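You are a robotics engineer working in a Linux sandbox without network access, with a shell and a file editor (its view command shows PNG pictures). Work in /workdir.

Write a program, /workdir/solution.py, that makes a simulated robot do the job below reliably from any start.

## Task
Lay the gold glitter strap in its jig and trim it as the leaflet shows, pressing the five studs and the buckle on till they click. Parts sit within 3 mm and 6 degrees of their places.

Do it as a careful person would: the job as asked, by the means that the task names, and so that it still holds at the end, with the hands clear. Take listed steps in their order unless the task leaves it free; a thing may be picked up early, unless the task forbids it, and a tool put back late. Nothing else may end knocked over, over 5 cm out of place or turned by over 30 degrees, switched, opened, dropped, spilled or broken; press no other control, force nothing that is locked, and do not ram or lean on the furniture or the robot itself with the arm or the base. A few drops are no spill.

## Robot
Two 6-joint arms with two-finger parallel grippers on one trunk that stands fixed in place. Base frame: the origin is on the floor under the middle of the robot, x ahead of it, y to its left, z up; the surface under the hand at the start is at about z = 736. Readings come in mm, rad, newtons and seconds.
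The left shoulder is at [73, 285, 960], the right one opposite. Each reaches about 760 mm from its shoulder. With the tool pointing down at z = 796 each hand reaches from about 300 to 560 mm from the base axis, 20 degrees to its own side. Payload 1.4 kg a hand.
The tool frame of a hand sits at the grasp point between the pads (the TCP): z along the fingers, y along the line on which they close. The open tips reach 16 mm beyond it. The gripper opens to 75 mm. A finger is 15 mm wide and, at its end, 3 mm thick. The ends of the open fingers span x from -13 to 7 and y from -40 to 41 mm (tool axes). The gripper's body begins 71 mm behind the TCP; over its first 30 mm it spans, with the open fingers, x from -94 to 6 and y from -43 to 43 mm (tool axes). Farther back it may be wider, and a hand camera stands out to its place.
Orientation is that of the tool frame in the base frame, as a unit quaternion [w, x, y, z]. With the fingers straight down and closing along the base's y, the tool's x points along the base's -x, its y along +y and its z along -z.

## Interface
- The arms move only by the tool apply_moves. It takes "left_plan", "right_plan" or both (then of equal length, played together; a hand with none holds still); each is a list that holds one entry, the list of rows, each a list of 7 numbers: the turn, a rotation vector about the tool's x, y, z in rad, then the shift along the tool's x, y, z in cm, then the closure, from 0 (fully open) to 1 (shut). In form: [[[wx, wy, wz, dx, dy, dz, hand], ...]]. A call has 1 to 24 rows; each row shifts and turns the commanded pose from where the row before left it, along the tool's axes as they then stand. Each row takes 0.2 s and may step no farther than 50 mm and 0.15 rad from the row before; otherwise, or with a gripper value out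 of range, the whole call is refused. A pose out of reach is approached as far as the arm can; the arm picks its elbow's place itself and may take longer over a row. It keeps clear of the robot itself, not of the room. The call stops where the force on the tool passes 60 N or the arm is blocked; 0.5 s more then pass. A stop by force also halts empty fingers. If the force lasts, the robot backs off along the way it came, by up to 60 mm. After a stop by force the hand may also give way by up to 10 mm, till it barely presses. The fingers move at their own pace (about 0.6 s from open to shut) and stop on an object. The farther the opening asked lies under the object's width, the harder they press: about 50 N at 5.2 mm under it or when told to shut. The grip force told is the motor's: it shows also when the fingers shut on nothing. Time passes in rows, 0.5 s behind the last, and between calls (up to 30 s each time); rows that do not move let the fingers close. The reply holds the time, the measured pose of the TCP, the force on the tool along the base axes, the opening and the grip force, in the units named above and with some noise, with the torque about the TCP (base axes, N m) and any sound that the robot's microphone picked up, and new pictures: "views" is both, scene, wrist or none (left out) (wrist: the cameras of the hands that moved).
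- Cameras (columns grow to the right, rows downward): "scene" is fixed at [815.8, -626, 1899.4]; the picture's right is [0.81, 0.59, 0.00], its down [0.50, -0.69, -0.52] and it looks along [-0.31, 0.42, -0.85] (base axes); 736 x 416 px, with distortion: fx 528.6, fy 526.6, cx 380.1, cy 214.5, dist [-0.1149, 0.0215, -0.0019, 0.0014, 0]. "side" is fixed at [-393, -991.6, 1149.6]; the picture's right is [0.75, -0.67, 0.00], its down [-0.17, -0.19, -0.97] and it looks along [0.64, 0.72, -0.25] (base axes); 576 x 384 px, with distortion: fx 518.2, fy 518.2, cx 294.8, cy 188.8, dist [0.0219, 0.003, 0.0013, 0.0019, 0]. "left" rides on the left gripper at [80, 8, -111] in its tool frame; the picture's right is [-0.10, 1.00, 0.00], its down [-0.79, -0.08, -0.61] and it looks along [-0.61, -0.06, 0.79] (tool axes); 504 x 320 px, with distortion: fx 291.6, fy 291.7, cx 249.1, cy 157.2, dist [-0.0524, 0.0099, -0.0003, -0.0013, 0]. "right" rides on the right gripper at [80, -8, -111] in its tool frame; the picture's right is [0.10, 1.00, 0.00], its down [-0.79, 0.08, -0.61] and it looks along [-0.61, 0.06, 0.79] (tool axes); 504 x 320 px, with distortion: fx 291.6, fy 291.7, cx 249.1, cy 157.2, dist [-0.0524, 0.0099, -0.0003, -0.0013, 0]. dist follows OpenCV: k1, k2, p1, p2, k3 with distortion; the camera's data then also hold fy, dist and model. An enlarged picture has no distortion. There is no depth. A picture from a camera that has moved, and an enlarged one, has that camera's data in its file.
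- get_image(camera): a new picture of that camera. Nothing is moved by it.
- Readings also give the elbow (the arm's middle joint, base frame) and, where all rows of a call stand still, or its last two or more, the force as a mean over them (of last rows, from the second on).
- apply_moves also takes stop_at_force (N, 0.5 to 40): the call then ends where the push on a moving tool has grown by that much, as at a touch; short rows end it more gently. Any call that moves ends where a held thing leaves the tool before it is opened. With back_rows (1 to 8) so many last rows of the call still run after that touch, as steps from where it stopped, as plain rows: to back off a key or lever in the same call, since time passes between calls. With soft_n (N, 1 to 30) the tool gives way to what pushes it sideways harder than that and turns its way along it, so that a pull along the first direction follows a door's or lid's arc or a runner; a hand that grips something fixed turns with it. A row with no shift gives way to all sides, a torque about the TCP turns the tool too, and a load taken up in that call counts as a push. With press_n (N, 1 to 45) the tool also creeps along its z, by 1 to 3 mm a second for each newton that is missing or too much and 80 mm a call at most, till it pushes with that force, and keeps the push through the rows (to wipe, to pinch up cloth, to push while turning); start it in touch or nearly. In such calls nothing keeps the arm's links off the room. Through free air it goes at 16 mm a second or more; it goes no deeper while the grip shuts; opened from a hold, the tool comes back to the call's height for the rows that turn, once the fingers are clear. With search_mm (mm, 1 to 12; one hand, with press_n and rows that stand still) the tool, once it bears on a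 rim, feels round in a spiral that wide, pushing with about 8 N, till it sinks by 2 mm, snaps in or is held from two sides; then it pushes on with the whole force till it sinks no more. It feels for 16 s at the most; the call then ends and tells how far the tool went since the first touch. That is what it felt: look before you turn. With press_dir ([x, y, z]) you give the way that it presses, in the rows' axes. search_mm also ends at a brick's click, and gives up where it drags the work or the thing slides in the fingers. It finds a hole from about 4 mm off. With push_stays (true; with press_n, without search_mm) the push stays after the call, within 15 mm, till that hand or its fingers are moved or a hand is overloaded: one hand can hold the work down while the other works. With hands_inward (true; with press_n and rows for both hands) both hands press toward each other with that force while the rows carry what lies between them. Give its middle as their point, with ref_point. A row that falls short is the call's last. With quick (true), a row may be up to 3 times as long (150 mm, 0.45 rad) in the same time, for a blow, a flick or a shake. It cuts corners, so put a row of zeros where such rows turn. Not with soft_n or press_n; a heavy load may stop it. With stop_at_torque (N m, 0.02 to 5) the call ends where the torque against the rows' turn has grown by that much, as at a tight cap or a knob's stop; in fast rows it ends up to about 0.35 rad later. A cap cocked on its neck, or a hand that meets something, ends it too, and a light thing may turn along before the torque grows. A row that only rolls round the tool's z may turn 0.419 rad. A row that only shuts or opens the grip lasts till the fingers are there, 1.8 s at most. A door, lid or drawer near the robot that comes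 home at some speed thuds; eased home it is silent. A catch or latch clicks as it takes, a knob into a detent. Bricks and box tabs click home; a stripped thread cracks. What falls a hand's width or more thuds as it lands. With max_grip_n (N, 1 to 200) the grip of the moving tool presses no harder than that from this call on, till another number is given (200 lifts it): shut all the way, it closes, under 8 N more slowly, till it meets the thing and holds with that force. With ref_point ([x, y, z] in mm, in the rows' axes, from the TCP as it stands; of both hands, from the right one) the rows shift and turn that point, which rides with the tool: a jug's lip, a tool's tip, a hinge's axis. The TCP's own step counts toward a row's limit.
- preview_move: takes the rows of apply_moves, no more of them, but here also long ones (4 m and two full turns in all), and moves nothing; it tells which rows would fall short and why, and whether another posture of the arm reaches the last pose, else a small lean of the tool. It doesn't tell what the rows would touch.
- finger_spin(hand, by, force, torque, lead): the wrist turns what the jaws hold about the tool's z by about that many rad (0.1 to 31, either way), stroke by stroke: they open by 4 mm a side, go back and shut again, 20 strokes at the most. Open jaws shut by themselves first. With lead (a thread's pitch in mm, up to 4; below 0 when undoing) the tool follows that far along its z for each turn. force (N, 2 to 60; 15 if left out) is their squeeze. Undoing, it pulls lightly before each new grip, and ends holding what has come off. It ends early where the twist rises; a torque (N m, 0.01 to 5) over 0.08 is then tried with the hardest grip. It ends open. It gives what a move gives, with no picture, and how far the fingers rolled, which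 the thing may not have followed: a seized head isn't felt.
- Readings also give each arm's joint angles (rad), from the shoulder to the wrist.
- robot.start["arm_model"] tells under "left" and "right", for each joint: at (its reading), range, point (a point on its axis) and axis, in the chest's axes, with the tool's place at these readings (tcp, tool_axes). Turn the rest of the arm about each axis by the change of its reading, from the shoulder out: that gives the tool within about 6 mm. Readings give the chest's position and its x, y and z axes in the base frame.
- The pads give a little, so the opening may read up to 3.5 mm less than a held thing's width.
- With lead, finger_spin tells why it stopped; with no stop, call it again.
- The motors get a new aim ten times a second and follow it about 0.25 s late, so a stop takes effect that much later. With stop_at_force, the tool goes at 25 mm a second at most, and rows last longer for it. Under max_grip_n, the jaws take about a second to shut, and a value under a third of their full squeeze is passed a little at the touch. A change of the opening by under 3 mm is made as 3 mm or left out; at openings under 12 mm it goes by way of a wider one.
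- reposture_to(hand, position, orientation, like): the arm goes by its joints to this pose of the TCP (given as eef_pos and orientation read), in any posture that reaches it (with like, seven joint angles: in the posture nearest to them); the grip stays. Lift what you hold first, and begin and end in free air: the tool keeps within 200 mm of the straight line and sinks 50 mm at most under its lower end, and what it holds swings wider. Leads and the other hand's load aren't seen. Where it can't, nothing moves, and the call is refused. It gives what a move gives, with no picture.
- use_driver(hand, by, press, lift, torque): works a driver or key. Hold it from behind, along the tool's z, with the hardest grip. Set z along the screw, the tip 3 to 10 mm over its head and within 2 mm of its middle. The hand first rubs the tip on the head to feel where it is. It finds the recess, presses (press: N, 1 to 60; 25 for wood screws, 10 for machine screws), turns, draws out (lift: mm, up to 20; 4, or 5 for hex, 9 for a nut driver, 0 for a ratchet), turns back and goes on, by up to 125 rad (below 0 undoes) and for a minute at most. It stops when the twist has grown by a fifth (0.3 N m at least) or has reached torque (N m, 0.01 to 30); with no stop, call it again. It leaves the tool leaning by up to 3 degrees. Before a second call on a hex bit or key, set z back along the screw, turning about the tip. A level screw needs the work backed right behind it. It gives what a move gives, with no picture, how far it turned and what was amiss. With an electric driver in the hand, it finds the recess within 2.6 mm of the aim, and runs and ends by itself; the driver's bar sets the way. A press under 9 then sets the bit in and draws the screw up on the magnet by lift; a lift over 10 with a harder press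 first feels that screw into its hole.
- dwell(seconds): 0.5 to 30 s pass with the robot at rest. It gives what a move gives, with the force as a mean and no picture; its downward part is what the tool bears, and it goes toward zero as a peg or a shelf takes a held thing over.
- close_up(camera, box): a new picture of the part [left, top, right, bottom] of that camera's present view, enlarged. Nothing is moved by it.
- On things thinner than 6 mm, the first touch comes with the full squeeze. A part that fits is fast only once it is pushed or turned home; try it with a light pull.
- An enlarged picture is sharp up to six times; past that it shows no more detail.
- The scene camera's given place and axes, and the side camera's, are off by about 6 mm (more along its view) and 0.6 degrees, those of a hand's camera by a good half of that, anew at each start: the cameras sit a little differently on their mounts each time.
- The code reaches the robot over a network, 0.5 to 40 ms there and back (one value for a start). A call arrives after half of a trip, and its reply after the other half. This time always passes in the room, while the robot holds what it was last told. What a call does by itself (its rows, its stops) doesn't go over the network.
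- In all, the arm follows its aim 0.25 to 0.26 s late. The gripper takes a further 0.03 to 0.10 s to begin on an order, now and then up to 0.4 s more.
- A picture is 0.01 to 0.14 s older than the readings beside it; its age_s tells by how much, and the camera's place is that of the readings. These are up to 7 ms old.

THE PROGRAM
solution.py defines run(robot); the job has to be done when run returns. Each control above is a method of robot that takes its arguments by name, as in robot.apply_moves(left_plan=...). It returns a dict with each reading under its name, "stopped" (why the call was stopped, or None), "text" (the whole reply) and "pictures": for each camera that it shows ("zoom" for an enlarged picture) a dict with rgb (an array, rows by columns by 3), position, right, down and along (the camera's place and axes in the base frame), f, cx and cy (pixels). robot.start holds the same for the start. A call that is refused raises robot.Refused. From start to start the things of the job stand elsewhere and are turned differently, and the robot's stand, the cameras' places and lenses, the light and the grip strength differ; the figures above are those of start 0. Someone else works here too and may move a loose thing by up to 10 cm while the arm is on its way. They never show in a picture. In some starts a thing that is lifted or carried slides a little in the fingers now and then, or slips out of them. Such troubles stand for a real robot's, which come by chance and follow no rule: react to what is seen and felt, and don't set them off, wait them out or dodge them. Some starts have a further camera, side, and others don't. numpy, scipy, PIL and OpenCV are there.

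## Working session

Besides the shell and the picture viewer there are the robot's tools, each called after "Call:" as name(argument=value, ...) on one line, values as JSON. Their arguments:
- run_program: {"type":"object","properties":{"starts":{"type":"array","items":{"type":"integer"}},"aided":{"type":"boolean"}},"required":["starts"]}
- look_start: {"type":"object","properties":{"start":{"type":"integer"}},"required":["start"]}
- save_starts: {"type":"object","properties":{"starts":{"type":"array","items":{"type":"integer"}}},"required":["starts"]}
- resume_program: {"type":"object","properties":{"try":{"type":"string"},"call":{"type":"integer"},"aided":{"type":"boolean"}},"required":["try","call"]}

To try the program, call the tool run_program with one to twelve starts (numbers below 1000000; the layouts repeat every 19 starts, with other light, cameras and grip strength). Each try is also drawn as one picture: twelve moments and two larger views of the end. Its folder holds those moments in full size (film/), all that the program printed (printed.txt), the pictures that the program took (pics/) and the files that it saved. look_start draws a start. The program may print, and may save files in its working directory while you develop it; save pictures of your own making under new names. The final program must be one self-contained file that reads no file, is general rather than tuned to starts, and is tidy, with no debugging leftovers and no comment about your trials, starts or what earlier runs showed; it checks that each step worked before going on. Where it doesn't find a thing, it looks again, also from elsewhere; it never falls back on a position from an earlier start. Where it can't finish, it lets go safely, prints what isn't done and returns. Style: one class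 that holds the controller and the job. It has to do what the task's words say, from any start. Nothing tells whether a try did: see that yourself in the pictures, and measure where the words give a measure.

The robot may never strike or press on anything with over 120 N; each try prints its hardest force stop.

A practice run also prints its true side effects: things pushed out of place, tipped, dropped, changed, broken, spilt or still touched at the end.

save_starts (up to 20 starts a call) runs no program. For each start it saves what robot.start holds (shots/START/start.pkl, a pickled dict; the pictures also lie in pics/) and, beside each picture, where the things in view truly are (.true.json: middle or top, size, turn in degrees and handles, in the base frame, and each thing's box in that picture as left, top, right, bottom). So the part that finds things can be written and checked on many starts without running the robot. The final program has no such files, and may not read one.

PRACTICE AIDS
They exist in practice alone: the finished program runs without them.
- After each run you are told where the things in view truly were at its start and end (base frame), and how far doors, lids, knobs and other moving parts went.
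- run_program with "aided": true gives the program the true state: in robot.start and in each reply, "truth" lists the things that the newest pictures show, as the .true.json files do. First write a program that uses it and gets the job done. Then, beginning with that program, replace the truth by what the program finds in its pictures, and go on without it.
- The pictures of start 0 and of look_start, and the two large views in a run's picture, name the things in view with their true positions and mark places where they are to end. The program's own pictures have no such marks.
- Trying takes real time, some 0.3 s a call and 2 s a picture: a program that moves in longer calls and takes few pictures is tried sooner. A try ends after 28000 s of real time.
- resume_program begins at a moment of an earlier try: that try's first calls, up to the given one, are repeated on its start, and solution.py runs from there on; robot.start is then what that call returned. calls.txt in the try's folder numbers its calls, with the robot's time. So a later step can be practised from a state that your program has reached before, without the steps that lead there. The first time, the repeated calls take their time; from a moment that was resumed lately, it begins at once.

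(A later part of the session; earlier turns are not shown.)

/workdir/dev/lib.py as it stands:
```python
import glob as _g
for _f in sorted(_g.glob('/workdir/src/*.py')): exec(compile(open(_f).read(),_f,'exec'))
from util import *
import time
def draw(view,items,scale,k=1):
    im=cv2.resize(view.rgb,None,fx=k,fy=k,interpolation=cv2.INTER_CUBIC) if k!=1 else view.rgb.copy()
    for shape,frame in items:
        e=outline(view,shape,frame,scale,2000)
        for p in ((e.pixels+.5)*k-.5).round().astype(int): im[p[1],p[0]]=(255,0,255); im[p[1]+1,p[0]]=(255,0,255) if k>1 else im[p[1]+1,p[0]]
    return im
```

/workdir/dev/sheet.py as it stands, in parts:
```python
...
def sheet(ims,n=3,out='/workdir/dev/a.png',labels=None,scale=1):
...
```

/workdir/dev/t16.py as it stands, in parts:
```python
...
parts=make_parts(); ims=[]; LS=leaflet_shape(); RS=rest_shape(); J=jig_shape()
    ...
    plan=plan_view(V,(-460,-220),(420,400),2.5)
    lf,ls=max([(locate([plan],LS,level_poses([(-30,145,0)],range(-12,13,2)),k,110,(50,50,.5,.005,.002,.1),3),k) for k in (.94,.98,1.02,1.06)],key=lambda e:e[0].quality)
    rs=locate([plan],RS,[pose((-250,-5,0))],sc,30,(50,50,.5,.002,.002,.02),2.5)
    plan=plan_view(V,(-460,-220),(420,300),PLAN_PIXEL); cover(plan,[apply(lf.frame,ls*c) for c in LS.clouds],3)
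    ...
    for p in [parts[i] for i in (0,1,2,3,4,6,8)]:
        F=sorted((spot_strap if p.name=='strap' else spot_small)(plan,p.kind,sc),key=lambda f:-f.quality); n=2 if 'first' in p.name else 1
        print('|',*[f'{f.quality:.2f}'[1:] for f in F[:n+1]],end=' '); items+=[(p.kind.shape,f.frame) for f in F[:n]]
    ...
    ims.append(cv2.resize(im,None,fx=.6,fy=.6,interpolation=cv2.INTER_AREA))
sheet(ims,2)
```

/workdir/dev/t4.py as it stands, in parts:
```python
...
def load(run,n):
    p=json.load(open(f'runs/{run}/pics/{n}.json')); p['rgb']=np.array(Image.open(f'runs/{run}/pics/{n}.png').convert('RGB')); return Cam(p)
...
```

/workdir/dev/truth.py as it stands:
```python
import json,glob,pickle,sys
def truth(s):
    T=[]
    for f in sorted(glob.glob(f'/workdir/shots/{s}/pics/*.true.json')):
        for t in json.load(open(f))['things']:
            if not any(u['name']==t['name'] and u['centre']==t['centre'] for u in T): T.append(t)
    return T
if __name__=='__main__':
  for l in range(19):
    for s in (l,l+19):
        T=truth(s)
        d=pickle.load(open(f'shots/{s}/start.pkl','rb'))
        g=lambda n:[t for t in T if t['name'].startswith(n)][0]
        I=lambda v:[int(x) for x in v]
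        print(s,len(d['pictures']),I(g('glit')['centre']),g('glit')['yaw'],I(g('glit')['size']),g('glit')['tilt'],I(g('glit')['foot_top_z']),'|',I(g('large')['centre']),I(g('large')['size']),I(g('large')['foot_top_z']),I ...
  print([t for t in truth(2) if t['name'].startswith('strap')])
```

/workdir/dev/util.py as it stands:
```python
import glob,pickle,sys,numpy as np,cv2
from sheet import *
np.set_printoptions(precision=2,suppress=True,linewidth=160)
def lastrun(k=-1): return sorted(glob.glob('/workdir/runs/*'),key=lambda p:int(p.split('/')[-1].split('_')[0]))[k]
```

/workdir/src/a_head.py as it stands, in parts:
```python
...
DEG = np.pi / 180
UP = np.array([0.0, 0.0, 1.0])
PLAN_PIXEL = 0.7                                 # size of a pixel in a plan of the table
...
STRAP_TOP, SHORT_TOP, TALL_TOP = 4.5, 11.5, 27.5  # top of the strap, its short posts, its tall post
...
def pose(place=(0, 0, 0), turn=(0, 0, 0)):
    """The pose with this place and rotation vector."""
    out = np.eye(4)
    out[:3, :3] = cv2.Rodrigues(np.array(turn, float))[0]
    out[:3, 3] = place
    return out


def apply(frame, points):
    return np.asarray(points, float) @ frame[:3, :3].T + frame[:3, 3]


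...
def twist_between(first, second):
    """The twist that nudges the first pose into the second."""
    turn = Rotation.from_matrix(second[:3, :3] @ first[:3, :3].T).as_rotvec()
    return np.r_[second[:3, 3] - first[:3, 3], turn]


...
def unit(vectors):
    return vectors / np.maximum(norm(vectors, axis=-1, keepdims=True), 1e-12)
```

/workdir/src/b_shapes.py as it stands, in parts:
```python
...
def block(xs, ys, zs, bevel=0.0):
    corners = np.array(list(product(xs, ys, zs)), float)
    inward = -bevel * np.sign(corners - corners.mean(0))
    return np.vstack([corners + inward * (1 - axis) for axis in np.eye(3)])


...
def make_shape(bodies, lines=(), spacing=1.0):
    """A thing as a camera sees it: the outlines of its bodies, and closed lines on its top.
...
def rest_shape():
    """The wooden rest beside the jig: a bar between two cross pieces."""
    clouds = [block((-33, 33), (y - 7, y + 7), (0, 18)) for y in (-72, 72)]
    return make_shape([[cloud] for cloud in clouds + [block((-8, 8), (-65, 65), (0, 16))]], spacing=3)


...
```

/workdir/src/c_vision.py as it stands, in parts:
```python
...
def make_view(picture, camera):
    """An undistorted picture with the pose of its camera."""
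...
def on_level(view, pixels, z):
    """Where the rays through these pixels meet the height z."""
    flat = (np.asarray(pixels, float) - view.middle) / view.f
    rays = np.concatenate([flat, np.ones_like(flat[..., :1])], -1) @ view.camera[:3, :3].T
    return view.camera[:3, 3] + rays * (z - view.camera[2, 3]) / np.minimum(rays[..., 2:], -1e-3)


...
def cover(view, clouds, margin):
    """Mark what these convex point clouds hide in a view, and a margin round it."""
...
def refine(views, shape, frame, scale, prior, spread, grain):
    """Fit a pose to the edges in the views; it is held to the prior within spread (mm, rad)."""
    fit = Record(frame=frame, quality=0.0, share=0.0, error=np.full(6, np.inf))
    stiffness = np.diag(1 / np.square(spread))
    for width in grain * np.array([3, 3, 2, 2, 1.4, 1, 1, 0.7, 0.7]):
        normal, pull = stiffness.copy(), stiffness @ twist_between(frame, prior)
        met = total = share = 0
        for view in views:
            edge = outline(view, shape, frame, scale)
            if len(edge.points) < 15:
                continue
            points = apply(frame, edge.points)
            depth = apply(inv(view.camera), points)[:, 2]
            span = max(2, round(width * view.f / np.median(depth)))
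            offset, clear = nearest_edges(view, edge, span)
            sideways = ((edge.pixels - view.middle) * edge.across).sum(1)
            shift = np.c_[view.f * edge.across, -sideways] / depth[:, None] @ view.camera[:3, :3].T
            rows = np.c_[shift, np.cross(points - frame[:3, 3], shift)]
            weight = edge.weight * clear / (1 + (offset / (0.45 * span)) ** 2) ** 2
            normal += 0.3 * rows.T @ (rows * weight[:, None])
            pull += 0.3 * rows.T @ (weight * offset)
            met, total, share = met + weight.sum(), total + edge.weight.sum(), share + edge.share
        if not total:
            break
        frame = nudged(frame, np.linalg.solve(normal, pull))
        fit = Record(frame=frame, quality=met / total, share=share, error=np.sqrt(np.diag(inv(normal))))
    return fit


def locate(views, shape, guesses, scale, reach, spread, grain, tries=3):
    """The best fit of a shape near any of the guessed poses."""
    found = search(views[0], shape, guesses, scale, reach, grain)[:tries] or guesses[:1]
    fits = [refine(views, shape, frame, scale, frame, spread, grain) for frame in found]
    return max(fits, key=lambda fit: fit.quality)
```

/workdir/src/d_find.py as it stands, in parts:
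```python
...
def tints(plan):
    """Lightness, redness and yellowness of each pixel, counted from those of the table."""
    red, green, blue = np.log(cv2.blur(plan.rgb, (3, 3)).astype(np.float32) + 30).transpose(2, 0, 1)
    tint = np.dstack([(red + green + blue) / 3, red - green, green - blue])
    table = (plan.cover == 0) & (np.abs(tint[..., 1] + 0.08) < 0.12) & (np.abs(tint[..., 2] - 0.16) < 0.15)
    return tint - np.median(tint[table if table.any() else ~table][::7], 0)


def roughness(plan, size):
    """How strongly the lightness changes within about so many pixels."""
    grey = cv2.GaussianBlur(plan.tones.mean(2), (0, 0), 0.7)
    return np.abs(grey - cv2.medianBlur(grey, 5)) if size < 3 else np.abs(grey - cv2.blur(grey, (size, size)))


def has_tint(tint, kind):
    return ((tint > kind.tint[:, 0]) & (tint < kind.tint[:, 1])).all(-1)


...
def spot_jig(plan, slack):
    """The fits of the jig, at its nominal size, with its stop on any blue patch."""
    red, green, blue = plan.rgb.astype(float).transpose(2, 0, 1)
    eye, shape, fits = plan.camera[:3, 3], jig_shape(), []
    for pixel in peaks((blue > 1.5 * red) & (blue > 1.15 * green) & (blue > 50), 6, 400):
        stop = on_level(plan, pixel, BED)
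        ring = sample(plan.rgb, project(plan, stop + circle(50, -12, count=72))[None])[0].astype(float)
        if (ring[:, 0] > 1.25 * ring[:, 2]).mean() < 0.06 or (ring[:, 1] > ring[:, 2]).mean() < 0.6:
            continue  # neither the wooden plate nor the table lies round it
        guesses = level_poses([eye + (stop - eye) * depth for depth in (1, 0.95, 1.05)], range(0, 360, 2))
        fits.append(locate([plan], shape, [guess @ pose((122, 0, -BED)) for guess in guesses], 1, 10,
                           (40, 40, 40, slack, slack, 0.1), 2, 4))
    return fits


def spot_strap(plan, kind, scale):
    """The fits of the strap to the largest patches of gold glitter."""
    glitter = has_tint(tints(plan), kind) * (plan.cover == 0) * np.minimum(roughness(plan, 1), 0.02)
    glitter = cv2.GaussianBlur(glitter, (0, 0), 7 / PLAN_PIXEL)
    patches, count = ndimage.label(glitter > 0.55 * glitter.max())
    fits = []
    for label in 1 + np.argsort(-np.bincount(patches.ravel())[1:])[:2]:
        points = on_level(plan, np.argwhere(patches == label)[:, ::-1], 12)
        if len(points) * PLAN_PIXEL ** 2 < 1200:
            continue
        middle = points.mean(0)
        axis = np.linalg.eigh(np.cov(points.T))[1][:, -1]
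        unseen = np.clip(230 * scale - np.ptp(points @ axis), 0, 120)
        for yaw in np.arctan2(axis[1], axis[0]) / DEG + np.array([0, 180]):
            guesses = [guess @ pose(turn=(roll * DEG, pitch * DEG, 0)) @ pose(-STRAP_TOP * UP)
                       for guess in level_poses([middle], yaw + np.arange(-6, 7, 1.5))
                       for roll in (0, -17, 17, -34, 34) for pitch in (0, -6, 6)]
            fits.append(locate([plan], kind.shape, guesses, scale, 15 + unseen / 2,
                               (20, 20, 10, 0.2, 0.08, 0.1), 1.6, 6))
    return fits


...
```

View /workdir/dev/a.png

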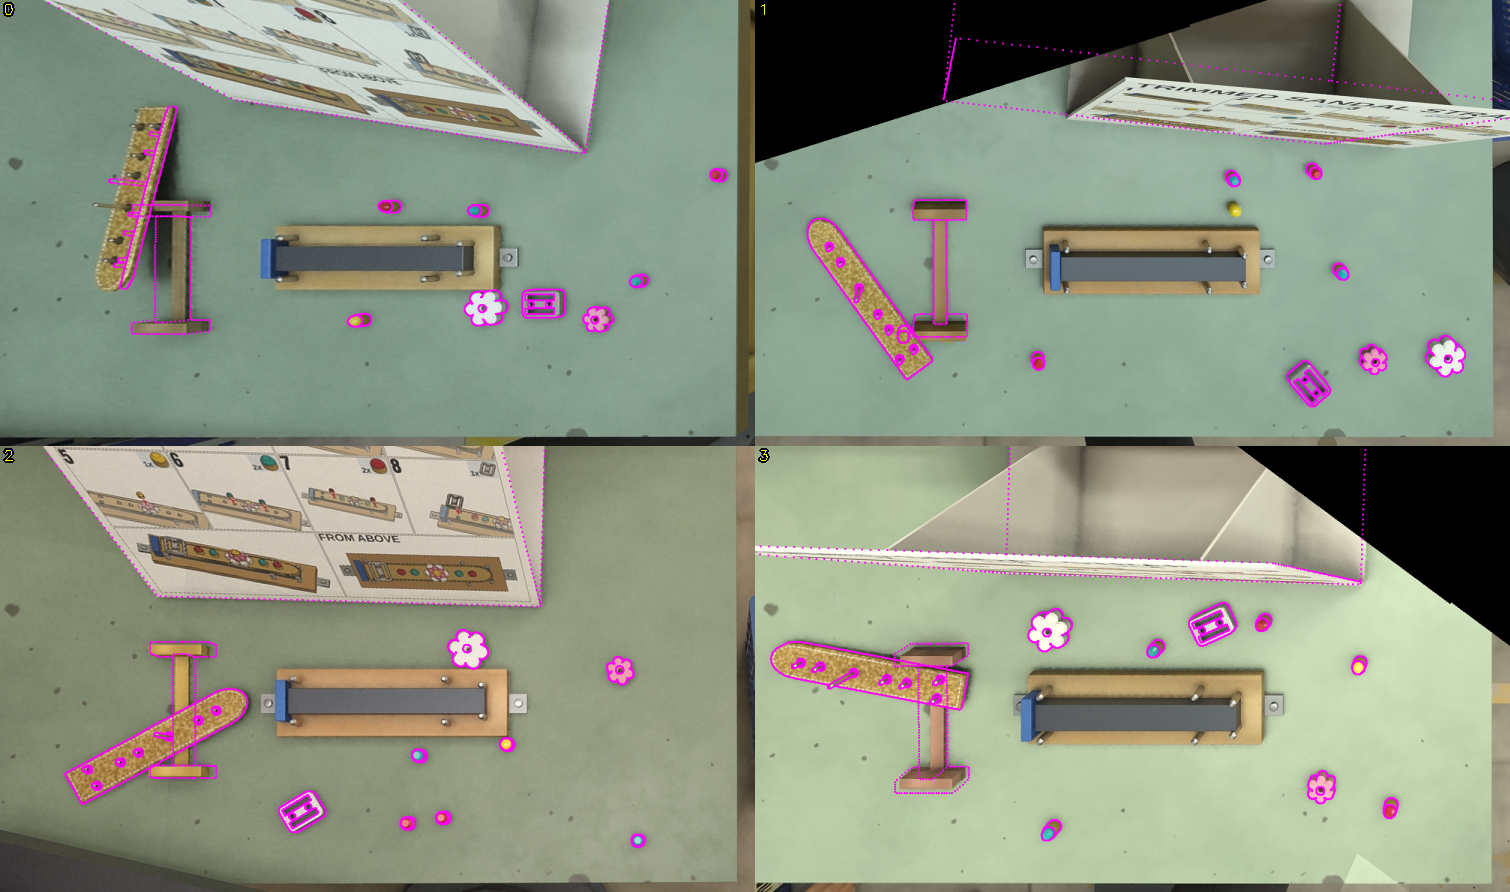

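```bash
cd /workdir && python3 - <<'E'
s=open('src/b_shapes.py').read()
s=s.replace("block((-33, 33), (y - 7, y + 7), (0, 18)) for y in (-72, 72)","block((-30, 30), (y - 6, y + 6), (0, 16)) for y in (-70, 70)").replace("block((-8, 8), (-65, 65), (0, 16))","block((-8, 8), (-64, 64), (0, 6))")
open('src/b_shapes.py','w').write(s)
s=open('dev/t16.py').read()
s=s.replace("(-30,145,0)],range(-12,13,2)),k,110","(0,145,0)],range(-12,13,2)),k,170").replace("[pose((-250,-5,0))],sc,30","[pose((-246,-10,0))],1,30")
s=s.replace("        F=sorted((spot","""        if p.name=='strap':
            g=has_tint(tints(plan), p.kind) * (plan.cover == 0) * np.minimum(roughness(plan, 1), 0.02); g=cv2.GaussianBlur(g,(0,0),10); G.append((g/g.max()*255)[::4,::4])
        if p.name.startswith('large'): cover(plan,J.clouds+[apply(rs.frame,c) for c in RS.clouds]+[apply(items[1][1],sc*c) for c in parts[0].kind.shape.clouds],1)
        F=sorted((spot""").replace("ims=[];","ims=[];G=[];").replace("sheet(ims,2)","sheet(ims,2); sheet(G,5,'dev/b.png')").replace("J.clouds+","[sc*c for c in J.clouds]+")
open('dev/t16.py','w').write(s)
E
python3 dev/t16.py 13 14 18 1 8 10 0 11 3 4
```

```text
13 1 0.54 leaf 0.78 0.98 rest 0.50 [-246.  -10.] | .25 .23 yaw 161 lean 33 8 | .42 .09 | .40 | .56 .20 | .52 .50 | .60 .53 | .41 .10 4
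14 1 0.55 leaf 0.44 0.98 rest 0.66 [-244.  -10.] | .63 .27 yaw 0 lean 0 0 | .45 | .43 | .56 | .57 .52 | .61 .60 .00 | .42 .11 3
18 3 0.42 leaf 0.72 1.06 rest 0.51 [-246.  -10.] | .50 .24 yaw 1 lean 1 2 | .37 .09 | .37 | .48 | .43 .20 | .56 .50 | .44 .11 4
1 3 0.55 leaf 0.68 0.98 rest 0.50 [-244.  -10.] | .43 .32 yaw 0 lean 7 6 | .45 .05 | .37 | .47 .12 | .47 | .53 .52 .00 | .44 .13 5
8 3 0.43 leaf 0.50 1.06 rest 0.28 [-241.  -11.] | .41 .31 yaw 0 lean 3 3 | .50 .10 | .43 | .50 .02 | .57 | .54 .00 X| .37 .11 5
10 2 0.46 leaf 0.54 1.06 rest 0.44 [-245.  -10.] | .49 .28 yaw 1 lean 1 3 | .43 .02 | .36 | .69 .10 | .58 .49 | .64 .62 | .12 .08 X4
0 1 0.47 leaf 0.73 1.06 rest 0.41 [-244.   -9.] | .48 .22 yaw 0 lean 2 0 | .37 .10 | .33 .00 | .55 | .51 .48 | .48 .42 | .35 .11 4
11 3 0.55 leaf 0.69 1.06 rest 0.40 [-245.  -10.] | .52 .34 yaw 0 lean 5 8 | .39 .06 | .38 .04 | .67 .00 | .39 .39 | .54 .51 | .33 .12 5
3 3 0.45 leaf 0.72 1.06 rest 0.35 [-244.   -9.] | .51 .19 yaw -1 lean 14 14 | .44 .08 | .32 .10 | .59 | .35 .30 | .43 .38 | .45 .14 5
4 2 0.44 leaf 0.54 0.98 rest 0.59 [-246.  -10.] | .52 .27 yaw 0 lean 2 0 | .39 .11 | .41 | .53 .12 | .59 .58 | .60 .58 | .50 .11 5
```

View /workdir/dev/b.png

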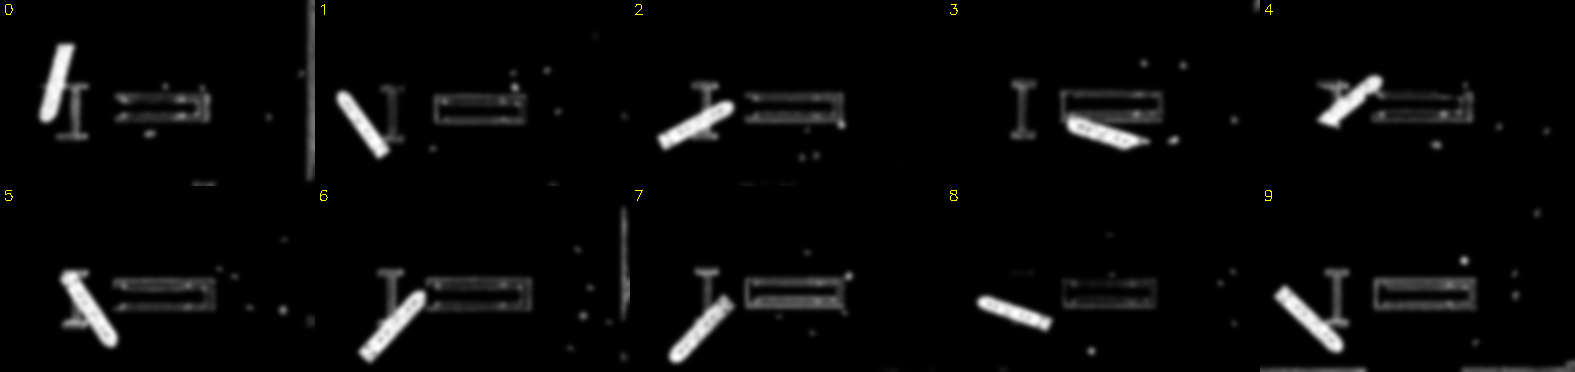

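```bash
cd /workdir && python3 - <<'E'
s=open('src/d_find.py').read()
a=s.index("        points = on_level(plan, np.argwhere(patches"); b=s.index("    return fits\n\n\ndef spot_small")
s=s[:a]+'''        pixels = np.argwhere(patches == label)[:, ::-1]
        if len(pixels) * PLAN_PIXEL ** 2 < 1200:
            continue
        axis = np.linalg.eigh(np.cov(pixels.T))[1][:, -1]
        unseen = np.clip(230 * scale - np.ptp(pixels @ axis) * PLAN_PIXEL, 0, 120)
        ends = pixels.mean(0) + np.outer((-115, 115), axis) / PLAN_PIXEL
        for square_end, round_end in (ends, ends[::-1]):
            guesses = []
            for heights in ((6, 6), (20, 20), (6, 20), (20, 6), (6, 38), (38, 6)):
                first, last = map(on_level, (plan, plan), (square_end, round_end), heights)
                x, y, z = unit(last - first)
                guesses += [pose((first + last) / 2, (np.arctan2(y, x) + yaw * DEG) * UP) @ pose(turn=(0, -z, 0))
                            @ pose(turn=(roll * DEG, 0, 0)) @ pose(-STRAP_TOP * UP)
                            for yaw in (0, -1.5, 1.5, -3, 3) for roll in (0, -17, 17, -34, 34)]
            fits.append(locate([plan], kind.shape, guesses, scale, 15 + unseen / 2,
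                               (20, 20, 10, 0.2, 0.08, 0.1), 1.6, 6))
'''+s[b:]
s=s.replace("patches, count = ndimage.label(glitter > 0.55 * glitter.max())","patches = ndimage.label(glitter > 0.6 * glitter.max())[0]")
open('src/d_find.py','w').write(s)
s=open('src/c_vision.py').read()
s=s.replace("error=np.full(6, np.inf))","doubt=np.diag(np.square(spread)))").replace("error=np.sqrt(np.diag(inv(normal))))","doubt=inv(normal))")
open('src/c_vision.py','w').write(s)
E
python3 dev/t16.py $(seq 0 18) | cut -d'|' -f2 | paste -sd'|'; sed -n 1,80p dev/geo.py | grep -n "def " ; grep -A22 "^def fitgeo" dev/geo.py
```

```text
 .48 .22 yaw 0 lean 2 0 | .44 .33 yaw -1 lean 7 6 | .51 .25 yaw -1 lean 33 32 | .51 .23 yaw -1 lean 14 14 | .53 .28 yaw 0 lean 2 0 | .60 .25 yaw 0 lean 13 14 | .51 .23 yaw 0 lean 1 1 | .59 .25 yaw 0 lean 2 0 | .41 .32 yaw 0 lean 3 3 | .55 .27 yaw 0 lean 4 4 | .50 .27 yaw 0 lean 2 3 | .53 .36 yaw 0 lean 6 8 | .61 .29 yaw 0 lean 1 0 | .40 .24 yaw -1 lean 9 8 | .63 .28 yaw 0 lean 1 0 | .50 .23 yaw 0 lean 33 34 | .55 .29 yaw 0 lean 0 0 | .55 .24 yaw -1 lean 21 22 | .50 .25 yaw 1 lean 1 2 
3:def jig(g):
10:def strap(g):
18:def stud(g): return [[lathe([(g.r,0),(g.r,g.h)])],[lathe([(g.r1,g.h),(g.r2,g.h2),(g.r3,g.h3)])]],[]
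20:def ring(g):
22:def buckle(g):
26:def verts(fn,g):
28:def data(tag):
39:def fitgeo(tag,fn,g,spacing,grain,fixed,minq=.5):
76:    def crop(d,S):
def fitgeo(tag,fn,g,spacing,grain,fixed,minq=.5):
    D=data(tag); keys=list(g); g0=dict(g)
    S=make_shape(*fn(Record(**g)),spacing)
    sp=[6]*3+[.02,.02,.1] if tag!='strap' else [6]*3+[.1]*3
    for d in D:
        G=[nudged(d.F,[0,0,0,0,0,a*DEG]) for a in (range(-7,8) if tag=='jig' else (0,))]
        f=max([locate(d.V[k:]+d.V[:k],S,G,d.s,40,sp,grain,2) for k in range(len(d.V))],key=lambda f:f.quality); d.F=d.P=f.frame; d.q=f.quality
    for it in range(6):
        S=make_shape(*fn(Record(**g)),spacing); C=verts(fn,g)
        dC=np.array([verts(fn,{**g,k:g[k]+.01})-C for k in keys])*100
        n=len(keys); H=np.diag([1e6 if k in fixed else 1. for k in keys]); b=H@np.array([g0[k]-g[k] for k in keys])
        for d in D:
            f=refine(d.V,S,d.F,d.s,d.P,sp,grain*(1 if it<3 else .7)); d.F=f.frame; d.q=f.quality
            if d.q<minq: continue
            A=[];y=[]
            for v in d.V:
                e=outline(v,S,d.F,d.s)
                if len(e.points)<15: continue
                P=apply(d.F,e.points); dep=apply(inv(v.camera),P)[:,2]; span=max(2,round(grain*(1.3 if it<3 else .7)*v.f/np.median(dep)))
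                off,cl=nearest_edges(v,e,span)
                sh=np.c_[v.f*e.across,-((e.pixels-v.middle)*e.across).sum(1)]/dep[:,None]@v.camera[:3,:3].T
                X=e.points/d.s; idx=[norm(S.points-x,axis=1).argmin() for x in X]; al=S.along[idx]
                rel=C[None]-X[:,None]; t=(rel*al[:,None]).sum(2); on=norm(rel-t[...,None]*al[:,None],axis=2)<1e-3
```

```bash
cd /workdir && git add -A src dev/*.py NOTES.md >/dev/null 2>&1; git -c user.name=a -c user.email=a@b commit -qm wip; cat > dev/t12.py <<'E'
from lib import *
def finger(g):
    out=[]
    for sd in (-1,1):
        sec=[(g.z,-8,g.x0-g.r,g.i,g.t0-g.r2),(g.z-1,-9,g.x0,g.i,g.t0),(-25,g.xb,g.x1,g.i,g.t1)]
        out.append([np.array([(x,sd*(37.5+y),z) for z,b,f,i,t in sec for x in (b,f) for y in (i,t)])])
    return make_shape(out,(),.3)
g=dict(x0=7,x1=7,z=16,i=.3,t0=3,r=.4,r2=.5,xb=-37,t1=10)
D=[]
for s in (6,4,12):
    L,M,T=pickle.load(open(f'runs/007_start{s}/log.pkl','rb'))
    for e in L:
        if e.get('pics') and e['pics'][0][0]=='tip': D.append(Record(V=[make_view(p,M[e['h']]) for t,p in e['pics']],F=np.eye(4),n=f"{s}{e['h']}"))
S=finger(Record(**g))
for d in D:
    for v in d.V: cover(v,[block((-90,9),(-60,60),(-60,-5))],0)
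    G=[pose(d.V[0].camera[:3,2]*k) for k in (-6,-3,0,3,6)]
    d.F=locate(d.V,S,G,1,9,[5]*3+[.006]*3,.4,5).frame
def score(g):
    S=finger(Record(**g)); return np.mean([refine(d.V,S,d.F,1,np.eye(4),[5]*3+[.006]*3,.4).quality for d in D])
best=score(g); print(best)
for st in (.5,.25):
    for k in ('i','t0','t1','x1','r','r2','xb'):
        for sg in (1,-1):
            while True:
                h={**g,k:g[k]+sg*st*(4 if k=='xb' else 1)}; q=score(h)
                if q>best+.001: best,g=q,h
                else: break
    print(best,g)
S=finger(Record(**g))
for d in D:
    f=refine(d.V,S,d.F,1,np.eye(4),[5]*3+[.006]*3,.4); d.F=f.frame; print(d.n,f.quality,twist_between(np.eye(4),f.frame)*[1,1,1,57,57,57])
sheet([draw(v,[(S,d.F)],1) for d in D[:3] for v in d.V],3)
E
python3 dev/t12.py
```

```text
0.7024429810086404
0.7024429810086404 {'x0': 7, 'x1': 7, 'z': 16, 'i': 0.3, 't0': 3, 'r': 0.4, 'r2': 0.5, 'xb': -37, 't1': 10}
0.7038482948712307 {'x0': 7, 'x1': 6.75, 'z': 16, 'i': 0.3, 't0': 3, 'r': 0.4, 'r2': 0.5, 'xb': -37, 't1': 10}
6left 0.7440880242702671 [-4.9   1.87  6.09  0.09 -0.05 -0.21]
6right 0.7072493131198406 [ 0.22 -0.29  1.46 -0.02 -0.07 -0.02]
4left 0.7363039857884761 [-2.82  3.15  2.48 -0.03  0.03  0.01]
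4right 0.6570374194788287 [ 4.39 -0.45 -1.11 -0.12  0.01  0.09]
12left 0.6569696625975658 [ 3.75  3.48 -1.97  0.11 -0.08 -0.16]
12right 0.7214413639724062 [ 1.02 -0.97 -3.67  0.05 -0.06  0.01]bash: git: command not found
```

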